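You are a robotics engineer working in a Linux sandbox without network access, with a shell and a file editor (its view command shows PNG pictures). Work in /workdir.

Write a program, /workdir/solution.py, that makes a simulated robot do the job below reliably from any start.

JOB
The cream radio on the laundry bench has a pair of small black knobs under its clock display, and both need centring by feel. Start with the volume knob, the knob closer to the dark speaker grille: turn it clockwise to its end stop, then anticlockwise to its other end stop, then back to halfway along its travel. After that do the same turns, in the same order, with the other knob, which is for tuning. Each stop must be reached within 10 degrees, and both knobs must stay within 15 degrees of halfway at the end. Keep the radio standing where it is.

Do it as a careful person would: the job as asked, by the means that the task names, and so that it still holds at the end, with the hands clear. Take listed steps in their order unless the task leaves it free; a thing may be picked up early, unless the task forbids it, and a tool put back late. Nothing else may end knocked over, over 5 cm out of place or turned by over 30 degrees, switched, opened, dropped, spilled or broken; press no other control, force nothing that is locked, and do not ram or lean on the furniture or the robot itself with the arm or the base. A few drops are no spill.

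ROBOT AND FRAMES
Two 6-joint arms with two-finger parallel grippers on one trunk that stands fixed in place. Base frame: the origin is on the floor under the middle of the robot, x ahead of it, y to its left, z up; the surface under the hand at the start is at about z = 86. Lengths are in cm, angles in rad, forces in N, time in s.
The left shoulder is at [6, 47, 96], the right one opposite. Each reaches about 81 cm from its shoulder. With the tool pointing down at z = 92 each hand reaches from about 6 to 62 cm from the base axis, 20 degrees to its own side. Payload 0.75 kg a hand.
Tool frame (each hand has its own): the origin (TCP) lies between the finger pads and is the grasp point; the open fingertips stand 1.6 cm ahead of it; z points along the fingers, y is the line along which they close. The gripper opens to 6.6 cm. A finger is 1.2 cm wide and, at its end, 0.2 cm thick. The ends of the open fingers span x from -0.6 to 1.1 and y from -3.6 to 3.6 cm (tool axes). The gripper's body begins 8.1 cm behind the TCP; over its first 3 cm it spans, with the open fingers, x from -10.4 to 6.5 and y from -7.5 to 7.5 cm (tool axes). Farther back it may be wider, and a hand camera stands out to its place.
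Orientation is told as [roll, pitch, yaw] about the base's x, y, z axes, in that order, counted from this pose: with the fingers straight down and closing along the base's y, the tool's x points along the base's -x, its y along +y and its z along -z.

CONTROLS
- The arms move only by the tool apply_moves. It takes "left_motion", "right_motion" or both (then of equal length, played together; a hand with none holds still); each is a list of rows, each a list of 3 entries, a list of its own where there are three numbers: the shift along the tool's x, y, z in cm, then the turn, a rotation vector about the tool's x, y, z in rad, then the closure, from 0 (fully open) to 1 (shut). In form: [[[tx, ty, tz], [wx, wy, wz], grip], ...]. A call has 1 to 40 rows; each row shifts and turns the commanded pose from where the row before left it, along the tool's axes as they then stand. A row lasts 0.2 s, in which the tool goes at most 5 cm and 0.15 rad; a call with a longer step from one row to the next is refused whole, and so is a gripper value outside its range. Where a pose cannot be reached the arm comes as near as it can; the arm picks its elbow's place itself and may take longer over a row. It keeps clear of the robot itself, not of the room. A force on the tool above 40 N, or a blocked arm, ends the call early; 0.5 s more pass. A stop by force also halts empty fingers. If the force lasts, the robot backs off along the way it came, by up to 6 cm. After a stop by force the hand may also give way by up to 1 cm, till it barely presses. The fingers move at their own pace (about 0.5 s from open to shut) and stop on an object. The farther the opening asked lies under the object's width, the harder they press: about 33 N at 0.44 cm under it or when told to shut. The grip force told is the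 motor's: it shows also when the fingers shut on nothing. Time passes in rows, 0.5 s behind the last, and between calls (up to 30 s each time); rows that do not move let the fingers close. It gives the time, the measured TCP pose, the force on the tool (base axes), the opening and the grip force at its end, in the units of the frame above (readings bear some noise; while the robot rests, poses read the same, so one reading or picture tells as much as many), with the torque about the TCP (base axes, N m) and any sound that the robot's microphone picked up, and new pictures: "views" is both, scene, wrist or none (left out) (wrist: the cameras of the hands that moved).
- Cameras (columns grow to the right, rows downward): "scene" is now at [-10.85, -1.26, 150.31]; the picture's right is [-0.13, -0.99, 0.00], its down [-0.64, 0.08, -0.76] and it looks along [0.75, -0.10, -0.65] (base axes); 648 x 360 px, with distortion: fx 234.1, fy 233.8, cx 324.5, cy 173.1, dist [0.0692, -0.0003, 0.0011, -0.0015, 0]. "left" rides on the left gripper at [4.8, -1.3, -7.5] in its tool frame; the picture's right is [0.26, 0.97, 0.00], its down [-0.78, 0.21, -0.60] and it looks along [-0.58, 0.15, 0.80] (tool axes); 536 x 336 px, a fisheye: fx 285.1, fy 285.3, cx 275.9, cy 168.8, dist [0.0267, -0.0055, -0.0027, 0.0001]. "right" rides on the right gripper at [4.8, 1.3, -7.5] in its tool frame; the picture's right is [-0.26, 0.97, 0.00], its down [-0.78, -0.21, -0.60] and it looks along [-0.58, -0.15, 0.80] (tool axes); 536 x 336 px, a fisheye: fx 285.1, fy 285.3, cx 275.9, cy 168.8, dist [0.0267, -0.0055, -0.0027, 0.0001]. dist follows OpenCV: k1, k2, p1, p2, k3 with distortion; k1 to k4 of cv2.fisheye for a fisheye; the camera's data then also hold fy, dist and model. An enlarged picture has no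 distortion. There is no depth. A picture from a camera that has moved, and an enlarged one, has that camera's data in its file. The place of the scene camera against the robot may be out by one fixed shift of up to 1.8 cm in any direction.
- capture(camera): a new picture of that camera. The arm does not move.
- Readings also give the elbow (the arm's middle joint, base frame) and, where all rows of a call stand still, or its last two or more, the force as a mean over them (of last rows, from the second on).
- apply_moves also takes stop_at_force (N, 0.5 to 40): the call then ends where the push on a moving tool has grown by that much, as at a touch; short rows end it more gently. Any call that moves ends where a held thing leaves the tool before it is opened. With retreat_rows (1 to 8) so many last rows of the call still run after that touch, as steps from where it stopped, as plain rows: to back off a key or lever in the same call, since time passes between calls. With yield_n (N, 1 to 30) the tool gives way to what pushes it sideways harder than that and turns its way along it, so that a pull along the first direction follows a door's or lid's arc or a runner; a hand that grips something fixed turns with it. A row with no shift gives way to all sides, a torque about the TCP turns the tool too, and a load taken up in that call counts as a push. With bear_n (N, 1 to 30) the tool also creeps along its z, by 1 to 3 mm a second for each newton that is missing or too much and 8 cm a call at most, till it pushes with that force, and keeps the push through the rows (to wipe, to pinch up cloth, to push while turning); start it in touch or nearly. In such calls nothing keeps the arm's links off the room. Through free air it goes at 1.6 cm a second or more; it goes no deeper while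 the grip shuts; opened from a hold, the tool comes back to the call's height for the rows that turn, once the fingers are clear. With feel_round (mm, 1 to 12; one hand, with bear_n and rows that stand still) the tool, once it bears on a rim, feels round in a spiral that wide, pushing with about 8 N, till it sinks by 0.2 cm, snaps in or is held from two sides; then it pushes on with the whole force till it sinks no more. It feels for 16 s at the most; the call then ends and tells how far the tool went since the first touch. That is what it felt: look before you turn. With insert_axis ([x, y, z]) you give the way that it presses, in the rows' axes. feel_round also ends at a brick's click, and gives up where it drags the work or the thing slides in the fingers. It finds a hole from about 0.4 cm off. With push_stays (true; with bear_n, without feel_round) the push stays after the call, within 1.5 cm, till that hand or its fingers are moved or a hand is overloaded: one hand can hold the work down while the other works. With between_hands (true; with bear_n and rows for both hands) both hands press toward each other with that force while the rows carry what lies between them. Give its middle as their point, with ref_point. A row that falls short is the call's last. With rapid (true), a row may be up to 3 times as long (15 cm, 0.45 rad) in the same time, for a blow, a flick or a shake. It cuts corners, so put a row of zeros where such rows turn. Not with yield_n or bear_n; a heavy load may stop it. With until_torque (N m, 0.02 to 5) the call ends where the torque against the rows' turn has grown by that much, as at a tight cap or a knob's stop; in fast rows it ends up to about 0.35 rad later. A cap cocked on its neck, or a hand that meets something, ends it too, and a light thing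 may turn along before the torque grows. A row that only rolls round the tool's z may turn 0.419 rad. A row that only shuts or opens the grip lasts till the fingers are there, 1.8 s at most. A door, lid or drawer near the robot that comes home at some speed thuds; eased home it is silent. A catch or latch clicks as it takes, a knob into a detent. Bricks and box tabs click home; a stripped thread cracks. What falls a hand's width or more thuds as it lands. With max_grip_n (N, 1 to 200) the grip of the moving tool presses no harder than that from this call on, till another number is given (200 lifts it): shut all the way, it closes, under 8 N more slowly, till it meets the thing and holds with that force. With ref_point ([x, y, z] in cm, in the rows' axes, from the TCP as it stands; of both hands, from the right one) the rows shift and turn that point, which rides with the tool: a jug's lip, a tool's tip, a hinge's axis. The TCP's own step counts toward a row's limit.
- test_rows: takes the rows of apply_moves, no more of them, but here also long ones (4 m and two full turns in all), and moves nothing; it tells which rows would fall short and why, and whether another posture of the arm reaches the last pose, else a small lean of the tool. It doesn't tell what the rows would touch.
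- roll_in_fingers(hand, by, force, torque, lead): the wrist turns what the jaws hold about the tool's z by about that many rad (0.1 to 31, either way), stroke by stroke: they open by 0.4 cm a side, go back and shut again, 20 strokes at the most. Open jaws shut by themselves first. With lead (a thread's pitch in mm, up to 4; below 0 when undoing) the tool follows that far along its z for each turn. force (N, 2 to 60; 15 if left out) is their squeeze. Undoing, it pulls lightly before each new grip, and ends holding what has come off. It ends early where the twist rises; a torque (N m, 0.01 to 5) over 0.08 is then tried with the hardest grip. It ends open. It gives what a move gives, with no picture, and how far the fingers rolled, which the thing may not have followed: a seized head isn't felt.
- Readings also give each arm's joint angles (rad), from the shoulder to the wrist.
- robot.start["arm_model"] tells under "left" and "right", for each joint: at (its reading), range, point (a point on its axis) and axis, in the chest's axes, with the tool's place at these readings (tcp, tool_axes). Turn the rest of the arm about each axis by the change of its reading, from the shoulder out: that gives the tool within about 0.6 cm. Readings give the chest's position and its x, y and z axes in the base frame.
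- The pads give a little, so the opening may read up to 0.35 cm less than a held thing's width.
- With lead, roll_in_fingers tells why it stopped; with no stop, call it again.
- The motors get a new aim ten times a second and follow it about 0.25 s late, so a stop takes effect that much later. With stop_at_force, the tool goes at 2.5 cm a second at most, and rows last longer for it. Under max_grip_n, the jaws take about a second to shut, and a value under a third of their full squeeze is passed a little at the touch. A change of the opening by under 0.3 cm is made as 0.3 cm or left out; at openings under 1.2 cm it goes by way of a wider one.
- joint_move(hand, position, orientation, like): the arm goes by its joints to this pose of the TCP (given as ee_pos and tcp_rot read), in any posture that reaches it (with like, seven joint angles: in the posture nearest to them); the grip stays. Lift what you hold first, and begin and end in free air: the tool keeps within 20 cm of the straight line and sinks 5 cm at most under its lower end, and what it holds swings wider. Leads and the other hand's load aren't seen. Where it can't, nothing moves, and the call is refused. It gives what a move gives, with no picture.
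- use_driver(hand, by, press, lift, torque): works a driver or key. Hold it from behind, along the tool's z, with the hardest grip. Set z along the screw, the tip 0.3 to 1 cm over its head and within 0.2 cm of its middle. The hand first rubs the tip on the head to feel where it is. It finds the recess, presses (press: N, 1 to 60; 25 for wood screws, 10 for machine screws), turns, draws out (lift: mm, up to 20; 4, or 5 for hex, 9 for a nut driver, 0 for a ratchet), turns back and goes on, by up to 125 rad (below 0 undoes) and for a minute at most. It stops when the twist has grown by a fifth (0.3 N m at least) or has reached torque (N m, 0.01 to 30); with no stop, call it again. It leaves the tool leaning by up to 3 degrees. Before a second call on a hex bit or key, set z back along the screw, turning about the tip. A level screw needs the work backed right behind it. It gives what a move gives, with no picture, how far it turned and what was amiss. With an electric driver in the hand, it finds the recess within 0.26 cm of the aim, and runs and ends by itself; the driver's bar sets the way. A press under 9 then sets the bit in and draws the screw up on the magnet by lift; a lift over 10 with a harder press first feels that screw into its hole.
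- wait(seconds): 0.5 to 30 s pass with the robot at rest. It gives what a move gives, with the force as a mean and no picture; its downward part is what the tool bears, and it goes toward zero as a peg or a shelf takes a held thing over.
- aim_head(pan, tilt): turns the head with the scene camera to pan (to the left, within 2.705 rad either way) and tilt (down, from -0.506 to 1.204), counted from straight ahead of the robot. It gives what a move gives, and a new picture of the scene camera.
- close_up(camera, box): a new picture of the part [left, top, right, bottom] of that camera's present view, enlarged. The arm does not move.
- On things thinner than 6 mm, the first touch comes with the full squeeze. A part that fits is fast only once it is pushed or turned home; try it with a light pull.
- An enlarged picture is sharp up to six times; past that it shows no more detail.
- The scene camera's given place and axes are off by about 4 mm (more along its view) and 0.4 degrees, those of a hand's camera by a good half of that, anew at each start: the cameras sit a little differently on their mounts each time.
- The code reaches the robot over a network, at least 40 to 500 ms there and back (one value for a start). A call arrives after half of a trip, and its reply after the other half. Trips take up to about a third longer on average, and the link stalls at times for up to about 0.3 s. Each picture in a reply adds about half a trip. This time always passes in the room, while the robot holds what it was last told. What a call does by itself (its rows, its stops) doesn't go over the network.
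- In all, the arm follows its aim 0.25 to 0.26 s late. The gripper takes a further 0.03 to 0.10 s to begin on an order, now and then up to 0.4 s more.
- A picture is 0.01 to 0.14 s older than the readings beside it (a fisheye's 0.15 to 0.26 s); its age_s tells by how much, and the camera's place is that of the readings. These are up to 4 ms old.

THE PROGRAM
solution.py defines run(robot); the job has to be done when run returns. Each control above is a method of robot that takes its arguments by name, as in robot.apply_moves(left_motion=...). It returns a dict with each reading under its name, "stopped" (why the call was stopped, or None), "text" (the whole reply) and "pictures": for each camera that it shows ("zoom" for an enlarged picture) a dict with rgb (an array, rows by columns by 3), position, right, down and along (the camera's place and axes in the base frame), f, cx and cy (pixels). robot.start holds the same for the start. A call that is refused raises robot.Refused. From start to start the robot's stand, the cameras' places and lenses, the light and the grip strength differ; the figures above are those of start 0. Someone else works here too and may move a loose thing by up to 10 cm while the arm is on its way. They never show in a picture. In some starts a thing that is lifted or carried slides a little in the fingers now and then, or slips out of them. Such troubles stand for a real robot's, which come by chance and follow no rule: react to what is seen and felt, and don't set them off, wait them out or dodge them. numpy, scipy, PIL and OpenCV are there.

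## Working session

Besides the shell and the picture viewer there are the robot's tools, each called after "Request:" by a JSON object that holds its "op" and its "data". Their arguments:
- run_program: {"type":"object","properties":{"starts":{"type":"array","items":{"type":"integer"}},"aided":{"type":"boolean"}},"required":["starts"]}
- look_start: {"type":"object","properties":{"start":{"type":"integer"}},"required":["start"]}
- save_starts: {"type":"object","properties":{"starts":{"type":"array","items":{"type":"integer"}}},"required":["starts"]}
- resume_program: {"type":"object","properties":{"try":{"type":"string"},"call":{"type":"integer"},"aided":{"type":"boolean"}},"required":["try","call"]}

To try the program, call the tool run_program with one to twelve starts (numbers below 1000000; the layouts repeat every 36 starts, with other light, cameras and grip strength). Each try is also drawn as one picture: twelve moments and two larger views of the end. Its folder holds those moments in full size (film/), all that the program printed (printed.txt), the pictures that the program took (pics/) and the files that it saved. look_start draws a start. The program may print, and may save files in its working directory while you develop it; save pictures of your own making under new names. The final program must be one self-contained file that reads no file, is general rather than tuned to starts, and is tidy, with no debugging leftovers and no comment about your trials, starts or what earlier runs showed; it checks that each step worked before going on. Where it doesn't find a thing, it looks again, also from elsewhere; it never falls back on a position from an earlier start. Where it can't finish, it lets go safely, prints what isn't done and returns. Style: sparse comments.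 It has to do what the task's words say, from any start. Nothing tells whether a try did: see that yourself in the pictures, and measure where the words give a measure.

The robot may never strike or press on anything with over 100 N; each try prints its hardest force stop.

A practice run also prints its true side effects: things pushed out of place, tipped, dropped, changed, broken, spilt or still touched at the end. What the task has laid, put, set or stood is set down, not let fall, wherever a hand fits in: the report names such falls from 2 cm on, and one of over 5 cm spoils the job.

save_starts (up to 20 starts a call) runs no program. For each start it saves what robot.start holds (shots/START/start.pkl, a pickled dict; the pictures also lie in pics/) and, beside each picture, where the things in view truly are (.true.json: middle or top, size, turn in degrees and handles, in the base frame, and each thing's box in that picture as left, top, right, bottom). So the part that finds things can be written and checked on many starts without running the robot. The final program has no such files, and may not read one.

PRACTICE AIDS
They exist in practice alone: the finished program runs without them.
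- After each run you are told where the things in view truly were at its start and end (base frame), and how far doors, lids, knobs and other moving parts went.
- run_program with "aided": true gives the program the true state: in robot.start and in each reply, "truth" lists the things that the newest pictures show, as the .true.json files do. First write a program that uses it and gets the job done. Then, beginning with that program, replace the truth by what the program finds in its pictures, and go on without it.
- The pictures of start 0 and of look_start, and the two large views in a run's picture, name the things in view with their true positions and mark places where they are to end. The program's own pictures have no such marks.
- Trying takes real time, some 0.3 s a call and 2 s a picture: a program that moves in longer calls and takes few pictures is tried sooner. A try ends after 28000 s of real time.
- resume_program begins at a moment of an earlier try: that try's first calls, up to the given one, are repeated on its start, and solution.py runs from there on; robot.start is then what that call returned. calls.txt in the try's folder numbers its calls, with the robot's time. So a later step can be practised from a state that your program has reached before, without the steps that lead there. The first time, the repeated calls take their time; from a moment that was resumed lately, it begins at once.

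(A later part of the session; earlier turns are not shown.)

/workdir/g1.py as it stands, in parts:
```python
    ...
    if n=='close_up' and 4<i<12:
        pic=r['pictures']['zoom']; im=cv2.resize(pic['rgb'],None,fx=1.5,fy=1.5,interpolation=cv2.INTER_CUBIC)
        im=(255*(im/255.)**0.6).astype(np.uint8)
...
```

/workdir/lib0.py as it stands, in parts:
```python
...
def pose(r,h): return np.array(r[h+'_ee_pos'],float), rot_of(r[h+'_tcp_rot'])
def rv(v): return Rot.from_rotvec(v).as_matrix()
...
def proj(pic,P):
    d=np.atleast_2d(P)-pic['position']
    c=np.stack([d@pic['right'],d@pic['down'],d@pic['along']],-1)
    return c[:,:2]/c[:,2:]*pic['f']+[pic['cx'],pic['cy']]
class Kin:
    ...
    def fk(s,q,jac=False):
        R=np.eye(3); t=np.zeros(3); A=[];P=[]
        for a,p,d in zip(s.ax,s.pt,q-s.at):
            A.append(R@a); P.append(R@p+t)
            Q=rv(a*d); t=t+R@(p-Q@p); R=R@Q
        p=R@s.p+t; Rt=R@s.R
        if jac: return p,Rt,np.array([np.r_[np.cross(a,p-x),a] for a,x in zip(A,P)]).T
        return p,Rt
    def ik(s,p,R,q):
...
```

View /workdir/pics/m.png

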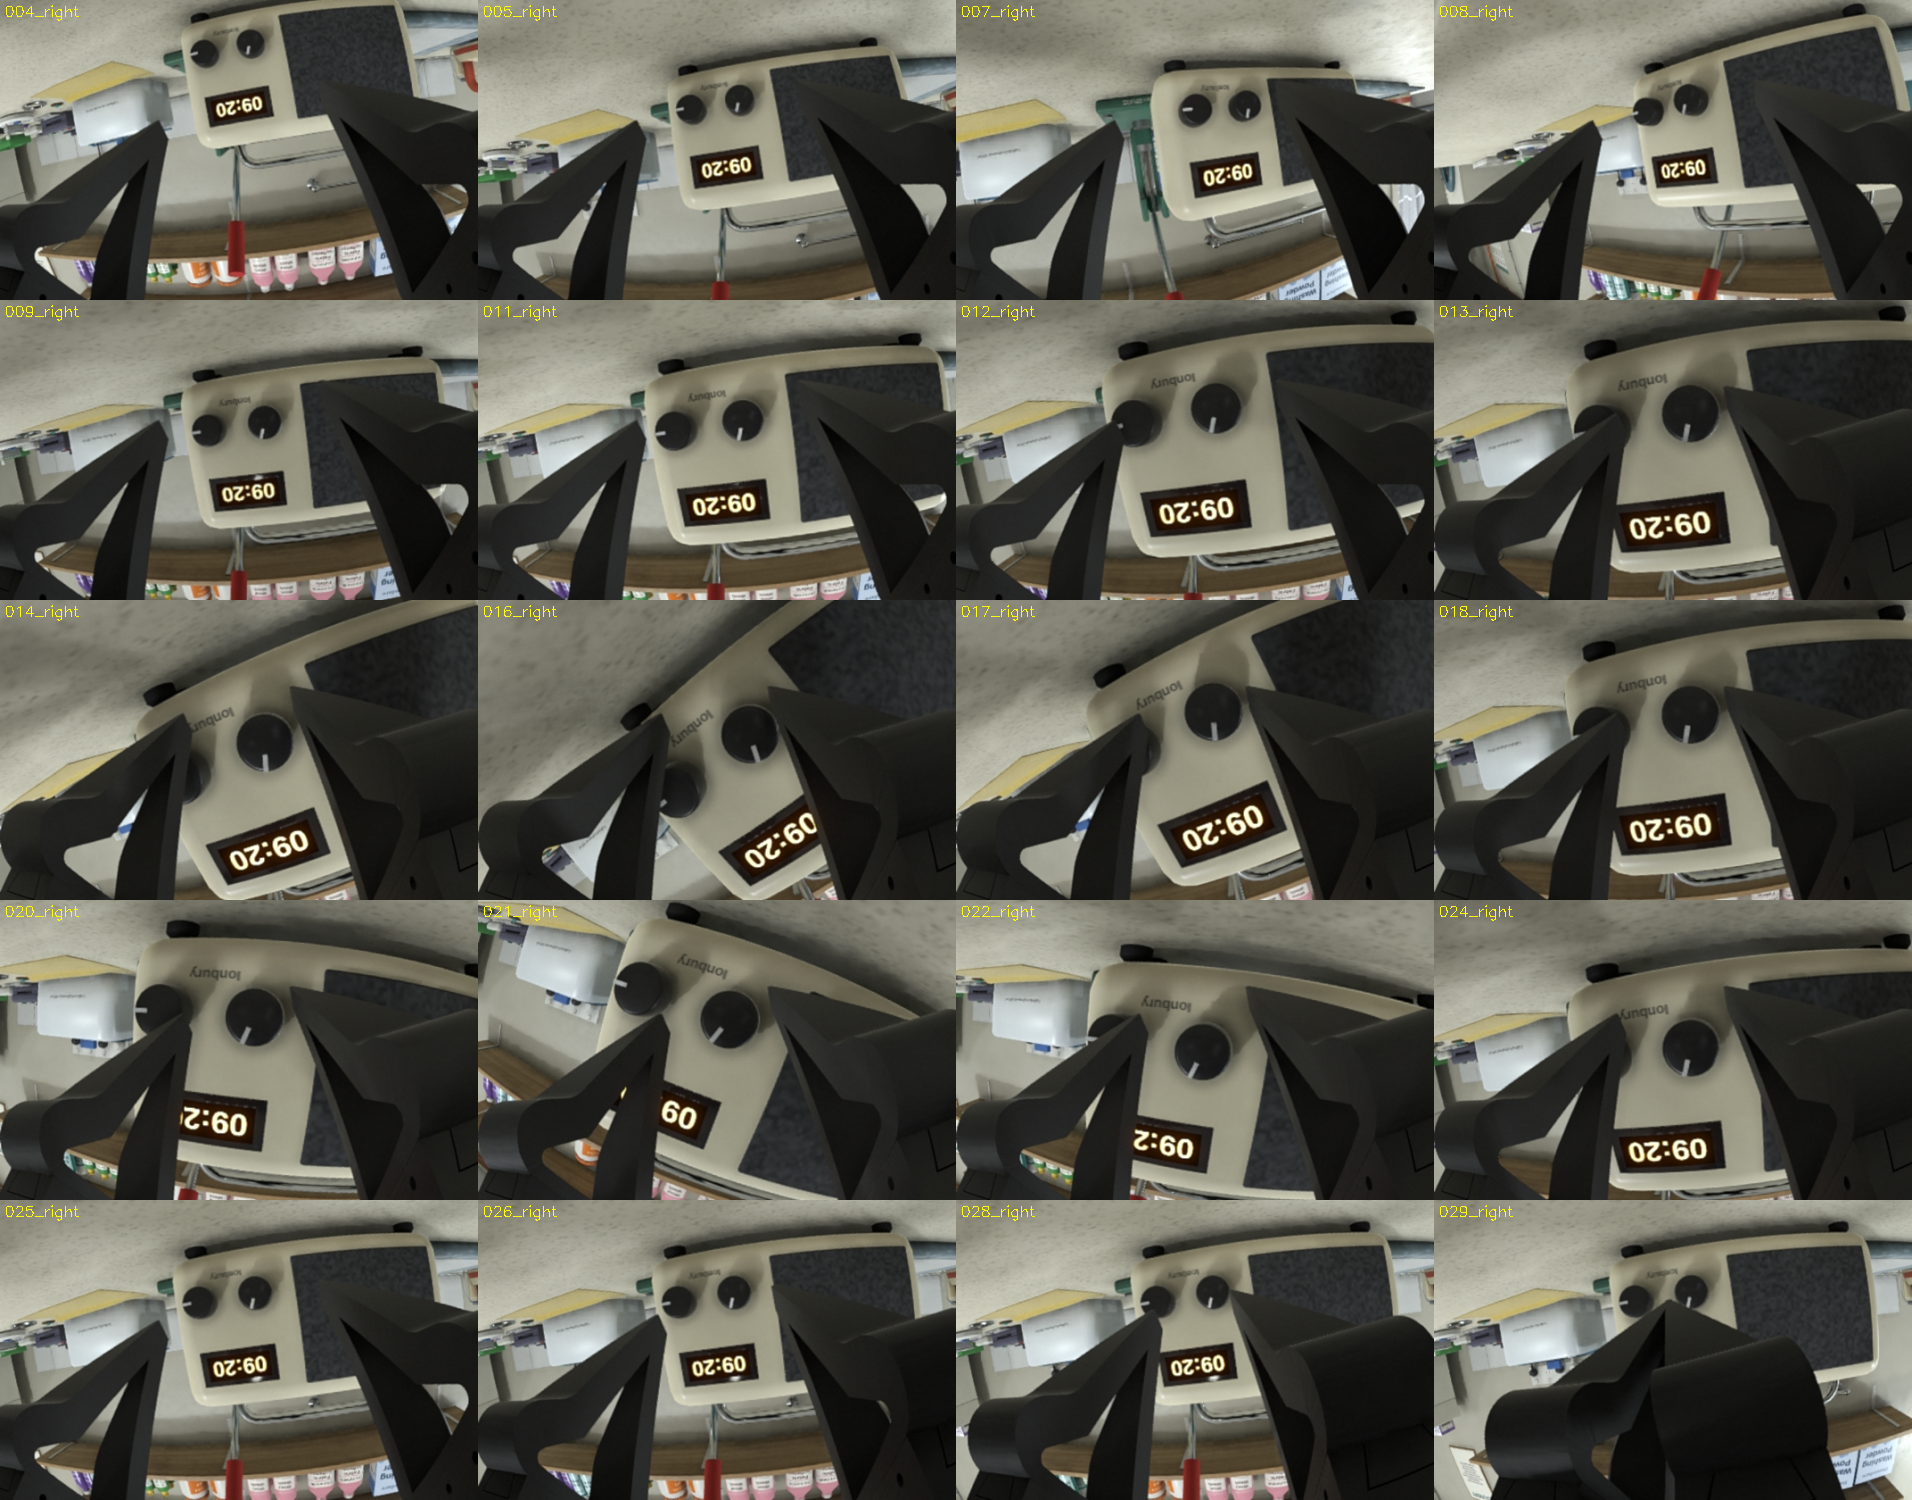

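```bash
cd /workdir; cat > k2.py <<'E'
from lib0 import *
import sys
np.set_printoptions(precision=1,suppress=True,linewidth=170,floatmode='fixed',sign=' ')
for run in sys.argv[1:]:
    L=pickle.load(open(f'runs/{run}/log.pkl','rb'))
    st=L[0][2]; K=Kin(st,'right')
    p,R=pose(st,'right'); qc=K.at.copy(); qp=qc.copy()
    for n,k,r in L:
        if n=='apply_moves' and 'right_motion' in k:
            for t,w,g in k['right_motion']:
                p=p+R@t; R=R@rv(w); q0=qc; qc=K.ik(p,R,qc)
                if np.abs(qc-q0).max()>1e-4: d=qc-q0
            q=K.ik(*pose(r,'right'),qc)
            J=K.fk(q,True)[2].copy(); J[:3]/=100
            tau=J.T@np.r_[r['right_contact_force'],r['right_torque']]
            f=lambda a:' '.join(f'{x:6.1f}' for x in a)
            print('dq',f((q-qp)*1000),'| err',f((q-qc)*1000),'| tau',' '.join(f'{x:5.2f}' for x in tau))
            qp=q
    print()
E
python3 k2.py 005_start0 005_start2
```

```text
dq  703.1  322.4  380.2 -1137.0 -470.5 1126.2 | err   -1.1  -10.2   11.9   -6.3   -4.3    0.9 | tau -2.04 -0.86  2.16  0.83  1.73 -0.01
dq  -95.9    6.8  -26.1  175.4 -127.1 -116.1 | err    5.1   -4.5    4.4  -10.1   11.5    8.6 | tau -2.10  0.37  4.26  1.09  3.06  0.00
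dq -138.4 -325.2  570.5 -384.8 -487.6   58.4 | err    5.2   21.1   -5.2   -8.2    9.2    4.1 | tau  2.40  1.60 -3.32 -0.70 -2.13  0.07
dq  113.1  738.1 -1206.2  440.5  914.8  -18.3 | err    1.0   -5.3    7.1   -6.4   -2.9    0.3 | tau -3.90  1.09  5.36  1.18  4.75  0.04
dq   24.8 -261.7  699.9 -312.5 -430.4  204.4 | err   -3.3   29.9   -8.8    1.4    7.8   -7.8 | tau  3.29  2.06 -3.42 -0.92 -3.29  0.04
dq  -85.6    0.4  -13.6  -39.2  -64.3  -31.5 | err    3.6   14.7    5.4    2.2   10.0   -0.6 | tau -0.96  1.87  3.11  1.52  1.17  0.10
dq  -71.0   -0.5  -31.0  -25.1  -53.6  -35.2 | err   -0.2   -4.0    6.7    1.8    4.4   -2.8 | tau -2.44 -0.06  4.04  1.68  2.89  0.12
dq  -32.5   19.0  -16.6  -22.6  -26.2   -0.3 | err    2.1   -7.7    7.4   -2.1    7.0   -0.1 | tau -1.97 -1.44  2.70  1.01  2.70  0.02
dq  -19.4  -19.3  106.9 -138.0 -127.7  348.1 | err    1.5   32.3   -7.1   -3.7    4.6    0.3 | tau  3.19  2.28 -3.43 -1.05 -2.86  0.05
dq  -20.1  -38.8  109.8 -201.9  -81.4  407.0 | err    1.2   29.4   -7.5    0.4    4.1   -2.1 | tau  2.92  2.97 -2.57 -0.87 -2.45  0.05
dq   17.6    0.1  -97.1  208.2   78.7 -408.3 | err   -1.0   -6.4    5.6    2.6    1.8   -1.0 | tau -2.63 -0.73  3.34  1.07  2.00 -0.02
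dq   16.7   54.9 -114.8  129.6  117.2 -341.5 | err   -3.1  -10.8   12.3   -4.1   -6.2    5.1 | tau -3.35 -0.30  4.02  1.26  2.61 -0.03
dq   17.1   79.2 -133.1   77.6  150.1 -303.7 | err   -2.7   -8.2    5.4    0.8   -0.7   -1.5 | tau -3.50 -0.35  3.89  1.23  2.90 -0.02
dq   13.4   85.1 -119.1   19.7  140.1 -263.0 | err   -3.3  -10.8   10.6   -1.6   -7.2    0.2 | tau -3.89 -0.64  3.71  1.17  3.25 -0.00
dq   -8.9  -44.3  107.2  -19.3 -137.4  258.0 | err    1.8   32.5   -6.6    1.1    1.9   -6.4 | tau  3.32  2.67 -2.52 -0.65 -3.68 -0.03
dq  -16.0  -78.6  125.8  -68.7 -143.3  297.2 | err    2.5   30.5   -7.0    5.1    3.2   -6.4 | tau  3.81  2.18 -3.46 -0.94 -3.36  0.00
dq  188.3 -102.9   54.9   97.1  162.8   11.0 | err   -3.6   30.7   -8.4   -4.2   -1.4   -2.8 | tau  2.52  1.89 -3.02 -1.13 -3.44 -0.09
dq    0.9   -0.7    0.5    1.5    2.6   -0.3 | err   -2.7   30.0   -7.9   -2.7    1.2   -3.1 | tau  1.85  1.87 -2.28 -0.82 -2.92 -0.02
dq    0.6   -0.6    0.9    0.9    1.3    3.5 | err   -2.1   29.4   -7.0   -1.8    2.5    0.5 | tau  2.40  2.22 -3.08 -1.07 -3.46 -0.02
dq    0.2   -1.3    1.1    0.3    0.8   -2.5 | err   -1.9   28.1   -5.9   -1.5    3.3   -2.0 | tau  1.11  2.34 -0.78 -0.19 -2.18 -0.01

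dq  694.9  372.1  220.2 -1110.2 -415.6 1019.9 | err    0.4   -8.6    3.3    1.2    3.2   -7.0 | tau -3.60 -0.59  3.40  1.15  2.82  0.02
dq  -83.3    7.6  -25.9  180.3 -106.4 -102.9 | err    8.4   -2.9   -2.9   -8.9   16.2    0.9 | tau -2.43  0.41  4.28  0.95  3.61 -0.00
dq -114.4 -339.8  645.0 -350.0 -516.0   91.4 | err    7.3   24.1   -7.9   -3.3   12.6    4.4 | tau  2.30  1.73 -2.63 -0.52 -1.91  0.04
dq   84.4  903.8 -1603.8  340.7 1047.1 -180.3 | err    0.2  -11.8   24.2   -3.6  -11.0   10.6 | tau -4.54  1.32  3.39  0.27  5.19 -0.00
dq   23.5 -430.7 1038.1 -235.9 -560.3  316.6 | err   -5.1   30.2   -4.5    2.3    4.5   -2.7 | tau  2.95  1.94 -2.93 -0.72 -3.04 -0.01
dq  -78.6   -1.7  -20.8  -27.1  -60.8  -35.6 | err   -0.7   12.9    3.5    2.8    5.7    3.0 | tau -1.68  1.76  3.08  1.38  1.76  0.10
dq  -60.1   -0.6  -35.3  -12.6  -44.2  -39.0 | err   -0.1   -6.0    2.1    5.9    5.7   -0.2 | tau -2.26 -0.27  3.31  1.23  3.11  0.06
dq  -25.7   22.8  -17.3  -17.3  -23.5   -6.8 | err    5.7   -4.7    3.0    1.0    9.4   -0.2 | tau -1.44 -0.60  3.21  1.08  3.08 -0.04
dq  -10.5  -26.9  122.4 -105.4 -140.3  331.7 | err   10.4   36.8  -15.6   12.4    7.8  -11.2 | tau  4.74  2.01 -2.70 -0.63 -3.04 -0.00
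dq  -12.2  -52.0  134.6 -193.7 -105.8  401.2 | err   13.9   29.3   -5.4    5.0    1.4   -9.3 | tau  5.19  2.71 -2.04 -0.66 -2.78 -0.00
dq   10.2    8.8 -115.7  187.0   95.3 -398.8 | err    8.4   -6.4    3.3    5.8   -2.7   -8.9 | tau -1.04 -0.35  3.80  1.27  1.99 -0.06
dq   10.9   69.4 -141.0  115.6  141.8 -336.7 | err    4.1   -5.4    3.3    4.5    0.4   -2.8 | tau -2.86 -1.04  3.38  1.21  2.88  0.05
dq   10.1   88.2 -156.8   53.8  152.2 -304.9 | err    0.5   -4.9   -1.3    3.2   -2.1   -6.4 | tau -2.95 -0.11  3.78  1.21  3.16 -0.00
dq    8.6   98.6 -147.0    1.6  151.3 -269.0 | err   -2.4   -8.0    9.9   -0.2   -4.7    3.0 | tau -3.59 -0.46  3.16  1.15  3.38  0.02
dq   -6.1  -57.5  136.4   -2.3 -138.7  271.3 | err    3.0   36.2  -11.8    2.5   10.6   -4.1 | tau  3.49  2.19 -2.94 -0.58 -3.76  0.02
dq  -15.5  -91.4  155.4  -52.1 -156.7  293.8 | err    1.2   32.5   -8.6    5.6    8.6  -11.7 | tau  3.34  2.48 -2.87 -0.60 -3.41  0.06
dq  170.2  -92.3   53.9   64.7  148.8   32.2 | err   -4.0   36.2  -13.7   -3.1   -0.4   -3.3 | tau  2.60  2.01 -2.49 -0.76 -3.61 -0.05
dq    0.3   -2.5    4.4   -0.5   -0.6    2.0 | err   -3.7   33.7   -9.3   -3.6   -1.0   -1.3 | tau  2.87  1.84 -2.81 -0.86 -3.46 -0.09
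dq    0.6   -0.4   -0.0    0.3    0.7   -0.2 | err   -3.1   33.3   -9.3   -3.2   -0.3   -1.5 | tau  1.99  2.62 -1.45 -0.34 -2.84 -0.07
dq    0.2   -0.6    0.4    0.1    0.2   -0.2 | err   -2.9   32.6   -8.9   -3.1   -0.1   -1.6 | tau  1.46  1.66 -1.77 -0.58 -2.40 -0.03
```

```bash
cd /workdir; cat > g2.py <<'E'
from lib0 import *
L=pickle.load(open('runs/005_start0/log.pkl','rb'))
pic=L[3][2]['pictures']['zoom']
out=[]
for X in (40.8,39.2):
    s=40
    ys=14-np.arange(28*s)/s; zs=103-np.arange(18*s)/s
    Y,Z=np.meshgrid(ys,zs); P=np.stack([np.full(Y.shape,X),Y,Z],-1).reshape(-1,3)
    u=proj(pic,P).reshape(*Y.shape,2).astype(np.float32)
    im=cv2.remap(pic['rgb'],u[...,0],u[...,1],cv2.INTER_CUBIC)
    for y in range(-14,15):
        cv2.line(im,((14-y)*s,0),((14-y)*s,10),(255,0,0)); cv2.putText(im,str(y),((14-y)*s-6,24),0,.4,(255,0,0))
        for z in range(86,103): cv2.circle(im,((14-y)*s,(103-z)*s),1,(0,255,0),-1)
    for z in range(86,103): cv2.putText(im,str(z),(0,(103-z)*s+4),0,.4,(255,0,0))
    out.append(im)
cv2.imwrite('pics/m.png',np.hstack([out[0],out[1][:,600:]])[:,:,::-1])
E
python3 g2.py
```

```text
(no output)
```

View /workdir/pics/m.png

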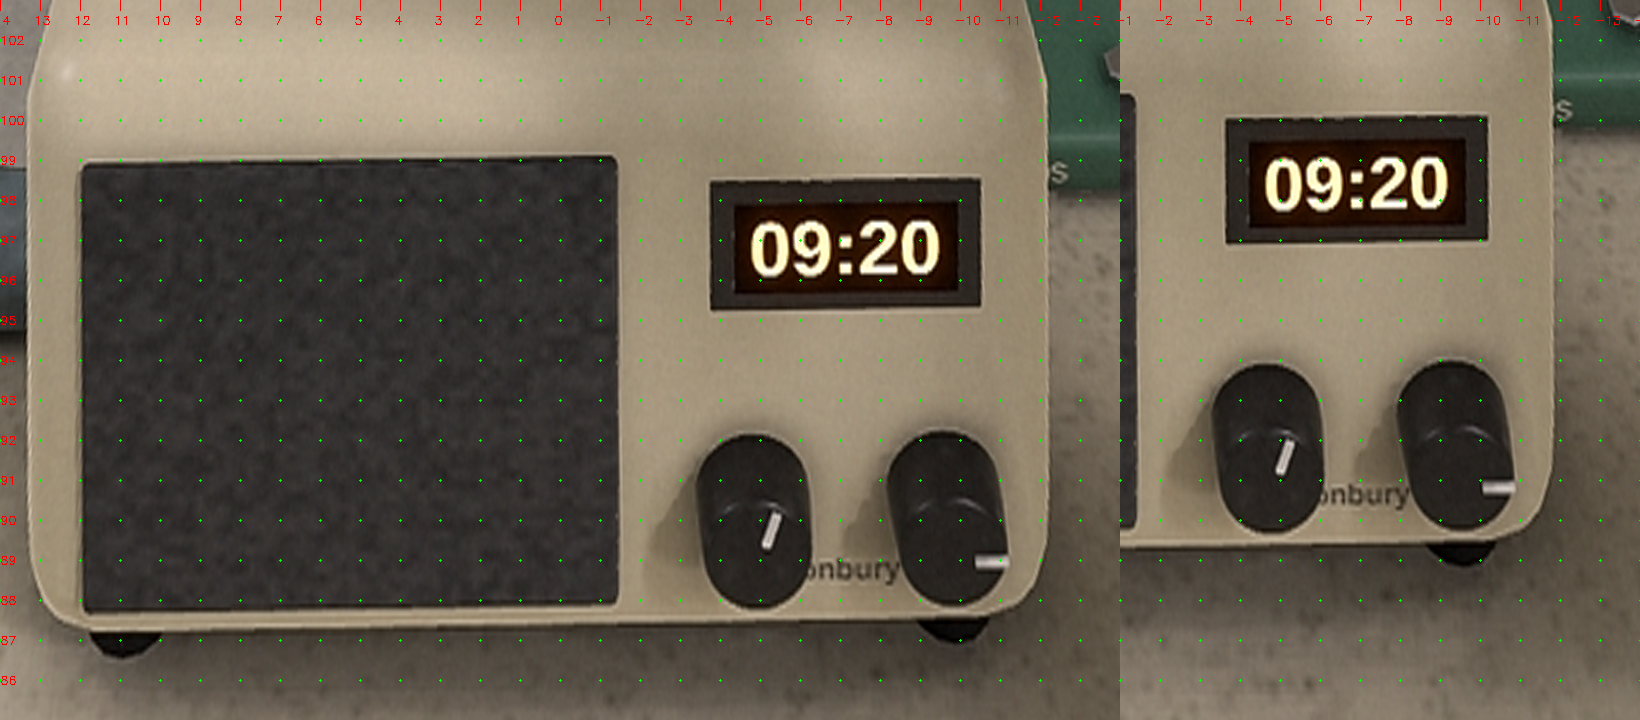

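```bash
cd /workdir; cat > vis0.py <<'E'
from lib0 import *
from scipy.ndimage import map_coordinates, gaussian_filter
G0=dict(dy0=-5.7,dy1=1.05,dz0=4.5,dz1=7.75,dh=0.1,gy0=3.35,gy1=16.75,gz0=-3.0,gz1=8.3,gh=0.1,rb=1.4,rf=1.36,kh=1.5)
SP=4.68
def outline(G):
    """rows: y,z,ny,nz,height,inset,group"""
    out=[]
    def rect(y0,y1,z0,z1,h,g,ny,nz):
        for t in np.linspace(.06,.94,ny):
            out.append([y0+t*(y1-y0),z0,0,-1,h,0,g]); out.append([y0+t*(y1-y0),z1,0,1,h,0,g])
        for t in np.linspace(.1,.9,nz):
            out.append([y0,z0+t*(z1-z0),-1,0,h,0,g]); out.append([y1,z0+t*(z1-z0),1,0,h,0,g])
    for g,y in enumerate((0,-SP)):
        for a in np.arange(40)*2*np.pi/40:
            c,s=np.cos(a),np.sin(a); out.append([y+G['rb']*c,G['rb']*s,c,s,G['kh'],G['rb']-G['rf'],g])
    rect(G['dy0'],G['dy1'],G['dz0'],G['dz1'],G['dh'],2,20,10)
    rect(G['gy0'],G['gy1'],G['gz0'],G['gz1'],G['gh'],3,20,24)
    return np.array(out)
def cam_of(pic):
    M=np.column_stack([pic['right'],pic['down'],pic['along']])
    return np.array(pic['position'],float),Rot.from_matrix(M).as_matrix()
def pix(pic,c):
    x,y,z=c[...,0],c[...,1],c[...,2]
    m=pic.get('model')
    if m=='fisheye':
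        r=np.hypot(x,y)+1e-9; th=np.arctan2(r,z); k=pic['dist']; t2=th*th
        s=th*(1+t2*(k[0]+t2*(k[1]+t2*(k[2]+t2*k[3]))))/r; a,b=x*s,y*s
    else:
        a,b=x/z,y/z
        if m:
            k1,k2,p1,p2,k3=pic['dist']; r2=a*a+b*b; s=1+r2*(k1+r2*(k2+r2*k3))
            a,b=a*s+2*p1*a*b+p2*(r2+2*a*a),b*s+p1*(r2+2*b*b)+2*p2*a*b
    return np.stack([a*pic['f']+pic['cx'],b*pic.get('fy',pic['f'])+pic['cy']],-1)
def sil(O,eye):
    n=np.c_[np.zeros(len(O)),O[:,2:4]]; B=np.c_[np.zeros(len(O)),O[:,:2]]
    wall=np.c_[-O[:,5]/O[:,4],O[:,2:4]]
    front=((eye-B)*wall).sum(1)<0
    return B+front[:,None]*(np.c_[-O[:,4],np.zeros((len(O),2))]-n*O[:,5:6]),n
def finger_mask(pic,p,R,gap,grow=5):
    cp,cR=cam_of(pic); m=np.zeros(pic['rgb'].shape[:2],np.uint8)
    for s in (-1,1):
        tip=[(x,y,1.6) for x in (-0.4,0.85) for y in (0,0.2)]
        mid=[(x,y,-3.0) for x in (-2.0,2.2) for y in (0.3,2.4)]
        base=[(x,y,-4.8) for x in (-2.6,3.5) for y in (0.4,2.8)]
        end=[(x,y,-7.0) for x in (-2.6,2.8) for y in (0.4,2.8)]
        secs=np.array([tip,mid,base,end]); secs[...,1]=s*(secs[...,1]+gap/2)
        for A,B in zip(secs[:-1],secs[1:]):
            for t in np.arange(4)/4:
                Q=np.r_[A+(B-A)*t,A+(B-A)*(t+.25)]
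                u=pix(pic,(Q@R.T+p-cp)@cR)
                cv2.fillConvexPoly(m,cv2.convexHull(u.round().astype(np.int32)),1)
    return cv2.dilate(m,np.ones((2*grow+1,)*2,np.uint8))>0
def sample(im,u,order=1,cval=0): return map_coordinates(im,[u[...,1],u[...,0]],order=order,mode='constant',cval=cval)
def edges(pic,g,free,O,Rc,tc,reach):
    """Rc,tc: face->camera"""
    P,n=sil(O,-Rc.T@tc)
    tang=np.cross([1.,0,0],n)
    u=pix(pic,P@Rc.T+tc); a=pix(pic,(P+.01*tang)@Rc.T+tc)-u; b=pix(pic,(P+.01*n)@Rc.T+tc)-u
    N=np.c_[a[:,1],-a[:,0]]; N/=np.linalg.norm(N,axis=1)[:,None]; N*=np.sign((N*b).sum(1))[:,None]
    s=np.arange(-reach-3,reach+3.01,.5)
    U=u[:,None]+s[None,:,None]*N[:,None]
    v=sample(g,U); ok=sample(free,U)>.99
    k=6
    outv=v[:,2*k:]; inv=v[:,:-2*k]; grad=v[:,k+2:-k+2]-v[:,k-2:-k-2]
    good=ok[:,2*k:]&ok[:,:-2*k]&(outv>1.6*inv+8)
    sc=np.where(good,grad/(outv+10),0)
    j=sc.argmax(1); i=np.arange(len(j)); found=(sc[i,j]>.1)&(j>0)&(j<sc.shape[1]-1)
    j=np.clip(j,1,sc.shape[1]-2)
    l,c,r=grad[i,j-1],grad[i,j],grad[i,j+1]
    d=s[k:-k][j]+.5*np.clip((l-r)/(2*np.minimum(l+r-2*c,-1e-6)),-1,1)
    seen=ok[:,len(s)//2-k]&ok[:,len(s)//2+k]
    return P,u+d[:,None]*N,N,found,seen
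def refine(pic,g,free,O,Rc,tc,reaches=(10,6,4,3,3)):
    for reach in reaches:
        P,E,N,f,seen=edges(pic,g,free,O,Rc,tc,reach)
        for it in range(3):
            res=lambda x:((pix(pic,P[f]@(Rc@rv(x[3:])).T+tc+x[:3])-E[f])*N[f]).sum(1)
            r0=res(np.zeros(6)); J=np.array([(res(e*1e-4)-r0)/1e-4 for e in np.eye(6)]).T
            w=1/(1+(r0/(reach/4))**2)**2
            H=J.T@(J*w[:,None])+np.diag([1,1,1,100,100,100.])
            x=-np.linalg.solve(H,J.T@(w*r0)); Rc=Rc@rv(x[3:]); tc=tc+x[:3]
    return Rc,tc,(P,E,N,f,seen,r0,H)
def coarse(pic,g,free,O,Rc,tc,span,step):
    P,n=sil(O,-Rc.T@tc)
    best=None
    a=np.arange(-span,span+1e-6,step)
    D=np.array([(x,y,z) for x in a[::2] for y in a for z in a])@Rc.T
    sel=slice(None,None,2)
    ui=pix(pic,((P-.3*n)[sel]@Rc.T+tc)[None]+D[:,None]); uo=pix(pic,((P+.3*n)[sel]@Rc.T+tc)[None]+D[:,None])
    vi,vo=sample(g,ui,0),sample(g,uo,0); ok=sample(free,ui,0)*sample(free,uo,0)
    sc=(ok*((vo-vi)/(vo+vi+10)-.15)).sum(1)
    return tc+D[sc.argmax()]
def gray(pic): return gaussian_filter(pic['rgb'].astype(np.float32).mean(2),.6)
def draw(pic,info,free=None):
    P,E,N,f,seen,r0,H=info
    im=cv2.resize(pic['rgb'],None,fx=2,fy=2,interpolation=cv2.INTER_CUBIC)
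    if free is not None:
        c,_=cv2.findContours(cv2.resize((free<.5).astype(np.uint8),None,fx=2,fy=2),cv2.RETR_LIST,cv2.CHAIN_APPROX_NONE); cv2.drawContours(im,c,-1,(0,128,255),1)
    for e,r in zip(E[f],r0): cv2.circle(im,tuple(int(round(x)) for x in e*2+.5),2,(0,255,0) if abs(r)<1 else (255,0,0),-1)
    return im
E
cat > ba.py <<'E'
from vis0 import *
from scipy.optimize import least_squares
np.set_printoptions(precision=2,suppress=True,linewidth=170)
G=dict(G0); views=[]
for run,ky in (('005_start0',-4.7),('005_start2',0.3)):
    L=pickle.load(open(f'runs/{run}/log.pkl','rb'))
    for n,k,r in L[4:]:
        pic=r['pictures']['right']; p,R=pose(r,'right'); cp,cR=cam_of(pic)
        Rf=rv([0,0,0.01]); o=np.array([40.8,ky,91.6])
        Rc=cR.T@Rf; tc=cR.T@(o-cp)
        g=gray(pic); free=(~finger_mask(pic,p,R,r['right_finger_gap'])).astype(np.float32)
        O=outline(G)
        tc=coarse(pic,g,free,O,Rc,tc,2.,.25)
        Rc,tc,info=refine(pic,g,free,O,Rc,tc)
        views.append(dict(pic=pic,g=g,free=free,Rc=Rc,tc=tc,info=info,p=p,R=R,o=o,Rf=Rf,run=run))
keys=list(G)
for rep in range(3):
    def res(x,vs=None):
        Gx=dict(zip(keys,x[:len(keys)])); O=outline(Gx); out=[]
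        for i,v in enumerate(views):
            y=x[len(keys)+6*i:][:6]; P,_=sil(O,-v['Rc'].T@v['tc']); _,E,N,f=v['info'][:4]
            out.append(((pix(v['pic'],P[f]@(v['Rc']@rv(y[3:])).T+v['tc']+y[:3])-E[f])*N[f]).sum(1))
        return np.concatenate(out)
    x0=np.r_[[G[k] for k in keys],np.zeros(6*len(views))]
    m=sum(v['info'][3].sum() for v in views); S=np.zeros((m,len(x0)),bool); S[:,:len(keys)]=1; a=0
    for i,v in enumerate(views):
        b=a+v['info'][3].sum(); S[a:b,len(keys)+6*i:len(keys)+6*i+6]=1; a=b
    s=least_squares(res,x0,loss='cauchy',f_scale=.5,jac_sparsity=S,x_scale='jac',max_nfev=30)
    G=dict(zip(keys,s.x)); print({k:round(float(v),3) for k,v in G.items()},np.median(np.abs(s.fun)))
    O=outline(G)
    for i,v in enumerate(views):
        y=s.x[len(keys)+6*i:][:6]
        v['Rc'],v['tc'],v['info']=refine(v['pic'],v['g'],v['free'],O,v['Rc']@rv(y[3:]),v['tc']+y[:3],(3,3))
for v in views:
    cp,cR=cam_of(v['pic']); Rm=cR@v['Rc']; om=cR@v['tc']+cp
    # true tcp = reading mapped through measured->true face pose
    Q=v['Rf']@Rm.T; pt=v['o']+Q@(v['p']-om)
    print(v['run'],v['p'],'true-read',pt-v['p'],np.degrees(Rot.from_matrix(Q).as_rotvec()),v['info'][3].sum(),v['info'][4].sum(),np.median(np.abs(v['info'][5])).round(2), 'sd',np.sqrt(np.diag(np.linalg.inv(v['info'][6])))*[1,1,1,57,57,57]*.4)
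ims=[draw(views[i]['pic'],views[i]['info'],views[i]['free']) for i in (0,12,19,29)]
cv2.imwrite('pics/m.png',np.vstack([np.hstack(ims[:2]),np.hstack(ims[2:])])[:,:,::-1])
E
time python3 ba.py
```

```text
{'dy0': -5.742, 'dy1': 1.062, 'dz0': 4.479, 'dz1': 7.712, 'dh': 0.086, 'gy0': 3.43, 'gy1': 16.822, 'gz0': -2.921, 'gz1': 8.401, 'gh': 0.05, 'rb': 1.352, 'rf': 1.336, 'kh': 1.551} 0.19803408096093902
{'dy0': -5.751, 'dy1': 1.052, 'dz0': 4.456, 'dz1': 7.682, 'dh': 0.068, 'gy0': 3.424, 'gy1': 16.84, 'gz0': -2.885, 'gz1': 8.414, 'gh': 0.077, 'rb': 1.333, 'rf': 1.322, 'kh': 1.615} 0.17044088263262103
{'dy0': -5.751, 'dy1': 1.04, 'dz0': 4.438, 'dz1': 7.656, 'dh': 0.056, 'gy0': 3.407, 'gy1': 16.871, 'gz0': -2.867, 'gz1': 8.372, 'gh': 0.097, 'rb': 1.325, 'rf': 1.315, 'kh': 1.64} 0.15055195896175622
005_start0 [24.08 -4.9  99.78] true-read [-0.54  0.05 -0.19] [-3.17  1.1   1.3 ] 204 205 0.19 sd [0.01 0.01 0.03 0.05 0.33 0.1 ]
005_start0 [25.93 -4.88 96.86] true-read [-0.65 -0.36 -0.82] [-2.48 -1.25  3.32] 190 192 0.24 sd [0.01 0.   0.03 0.06 0.41 0.23]
005_start0 [ 28.   -12.53  95.09] true-read [-0.72  0.07 -0.52] [-2.07 -0.91  0.32] 170 170 0.23 sd [0.01 0.   0.03 0.08 0.23 0.16]
005_start0 [28.03  0.26 95.77] true-read [-0.45  0.17 -0.19] [-2.26  2.15  2.64] 191 193 0.2 sd [0.01 0.   0.02 0.06 0.21 0.12]
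005_start0 [28.18 -4.78 92.05] true-read [-0.32 -0.28 -0.54] [-3.01  0.31  2.2 ] 167 173 0.13 sd [0.   0.   0.02 0.05 0.17 0.16]
005_start0 [31.84 -4.99 92.33] true-read [-0.31 -0.2  -0.5 ] [-3.    0.45  2.17] 167 171 0.1 sd [0.   0.   0.02 0.04 0.14 0.12]
005_start0 [34.97 -4.96 93.11] true-read [-0.3  -0.14 -0.53] [-2.97  0.41  2.06] 164 171 0.14 sd [0.   0.   0.01 0.03 0.12 0.11]
005_start0 [36.5  -4.91 92.77] true-read [-0.2  -0.07 -0.46] [-2.98  0.67  1.58] 108 111 0.14 sd [0.01 0.   0.02 0.05 0.12 0.2 ]
005_start0 [36.6  -4.87 91.2 ] true-read [-0.15 -0.05 -0.37] [-3.03  0.48  1.49] 123 129 0.14 sd [0.   0.   0.02 0.04 0.11 0.14]
005_start0 [36.61 -5.1  91.22] true-read [-0.15 -0.15 -0.31] [-3.1   0.14  1.56] 102 106 0.11 sd [0.   0.   0.02 0.05 0.12 0.16]
005_start0 [36.59 -5.15 92.62] true-read [-0.11 -0.08 -0.36] [-2.9   0.26  1.62] 109 111 0.09 sd [0.   0.   0.02 0.05 0.13 0.15]
005_start0 [36.64 -4.93 92.7 ] true-read [-0.18 -0.04 -0.43] [-2.94  0.66  1.55] 109 110 0.15 sd [0.01 0.   0.02 0.05 0.12 0.2 ]
005_start0 [36.67 -4.64 92.73] true-read [-0.19 -0.09 -0.51] [-2.87  1.04  2.33] 104 113 0.11 sd [0.   0.   0.01 0.05 0.12 0.13]
005_start0 [36.7  -4.4  92.62] true-read [-0.16 -0.12 -0.59] [-2.86  1.51  2.11] 105 119 0.1 sd [0.   0.   0.01 0.05 0.13 0.11]
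005_start0 [36.52 -4.42 91.07] true-read [-0.21 -0.1  -0.53] [-2.97  1.41  2.12] 98 100 0.21 sd [0.   0.   0.02 0.05 0.12 0.13]
005_start0 [36.48 -4.66 91.18] true-read [-0.24 -0.05 -0.46] [-3.02  1.01  1.62] 90 93 0.14 sd [0.01 0.   0.03 0.07 0.15 0.2 ]
005_start0 [28.2  -4.53 94.51] true-read [-0.39 -0.3  -0.7 ] [-3.02 -0.58  2.64] 186 192 0.17 sd [0.   0.01 0.02 0.04 0.22 0.16]
005_start0 [28.16 -4.58 94.53] true-read [-0.42 -0.28 -0.6 ] [-2.99 -0.14  2.47] 164 162 0.14 sd [0.   0.01 0.03 0.06 0.28 0.22]
005_start0 [28.13 -4.62 94.53] true-read [-0.4  -0.33 -0.61] [-2.97 -0.08  2.62] 126 127 0.14 sd [0.01 0.01 0.03 0.07 0.31 0.29]
005_start0 [28.12 -4.66 94.56] true-read [-0.21 -0.17 -0.37] [-2.93  1.25  1.88] 74 77 0.09 sd [0.01 0.01 0.03 0.07 0.4  0.15]
005_start2 [23.98  0.14 99.91] true-read [ 0.52 -1.27  0.  ] [-0.6   1.15 -3.79] 170 172 0.23 sd [0.01 0.01 0.03 0.08 0.41 0.1 ]
005_start2 [25.76  0.25 97.01] true-read [ 0.38 -1.6  -0.42] [-0.56  0.28 -2.17] 168 171 0.19 sd [0.01 0.01 0.03 0.1  0.4  0.28]
005_start2 [27.91 -7.51 94.92] true-read [ 0.83 -1.3   0.38] [-0.29  2.06 -4.85] 140 138 0.14 sd [0.01 0.   0.02 0.09 0.2  0.26]
005_start2 [28.07  5.27 95.66] true-read [ 0.06 -1.   -0.24] [-0.58  2.18 -2.32] 177 178 0.19 sd [0.01 0.01 0.02 0.07 0.21 0.13]
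005_start2 [28.24  0.09 91.74] true-read [ 0.78 -1.5  -0.24] [-0.32 -0.16 -3.2 ] 151 157 0.18 sd [0.01 0.   0.03 0.06 0.17 0.22]
005_start2 [32.01  0.03 92.34] true-read [ 0.84 -1.46 -0.21] [-0.28 -0.04 -3.21] 149 160 0.15 sd [0.   0.   0.02 0.05 0.14 0.19]
005_start2 [34.97  0.12 93.3 ] true-read [ 0.85 -1.43 -0.22] [-0.04  0.07 -3.01] 136 151 0.22 sd [0.   0.   0.01 0.04 0.11 0.14]
005_start2 [36.33  0.24 92.73] true-read [ 0.88 -1.43 -0.2 ] [-0.07  0.45 -3.26] 113 119 0.16 sd [0.   0.   0.01 0.04 0.12 0.13]
005_start2 [36.14  0.38 90.9 ] true-read [ 1.07 -1.44 -0.1 ] [ 0.05  0.47 -3.5 ] 88 101 0.15 sd [0.   0.   0.02 0.05 0.13 0.15]
005_start2 [35.94  0.21 90.96] true-read [ 1.31 -1.43  0.02] [ 0.59 -0.26 -2.97] 78 90 0.1 sd [0.   0.   0.01 0.05 0.12 0.14]
005_start2 [36.13  0.26 92.63] true-read [ 1.09 -1.45 -0.07] [ 0.06  0.23 -3.11] 89 96 0.13 sd [0.   0.   0.01 0.06 0.16 0.15]
005_start2 [36.35  0.33 92.65] true-read [ 0.92 -1.39 -0.19] [-0.08  0.47 -3.37] 113 119 0.18 sd [0.   0.   0.01 0.05 0.12 0.14]
005_start2 [36.55  0.62 92.73] true-read [ 0.75 -1.39 -0.29] [-0.23  0.54 -3.05] 88 100 0.14 sd [0.   0.   0.01 0.06 0.1  0.15]
005_start2 [36.68  0.62 92.53] true-read [ 0.61 -1.34 -0.35] [-0.15  0.76 -2.83] 94 104 0.13 sd [0.   0.   0.01 0.05 0.11 0.12]
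005_start2 [36.46  0.52 90.92] true-read [ 0.64 -1.38 -0.31] [-0.3   1.07 -3.46] 89 96 0.12 sd [0.01 0.   0.02 0.07 0.12 0.17]
005_start2 [36.54  0.21 91.02] true-read [ 0.91 -1.42 -0.21] [-0.23  0.57 -3.63] 93 102 0.11 sd [0.   0.   0.02 0.06 0.12 0.12]
005_start2 [28.24  0.52 94.25] true-read [ 0.72 -1.52 -0.39] [-0.24 -0.6  -2.83] 170 174 0.14 sd [0.   0.01 0.02 0.05 0.21 0.19]
005_start2 [28.22  0.44 94.25] true-read [ 0.7  -1.51 -0.38] [-0.29 -0.63 -2.89] 155 159 0.15 sd [0.   0.01 0.03 0.05 0.23 0.2 ]
005_start2 [28.19  0.44 94.27] true-read [ 0.69 -1.46 -0.36] [-0.35 -0.53 -3.08] 128 127 0.17 sd [0.01 0.01 0.03 0.05 0.26 0.21]
005_start2 [28.18  0.43 94.29] true-read [ 0.88 -1.48 -0.18] [-0.21  0.67 -3.09] 89 88 0.13 sd [0.01 0.01 0.04 0.06 0.2  0.14]
real	0m31.447s
user	0m30.521s
sys	0m0.952s
```

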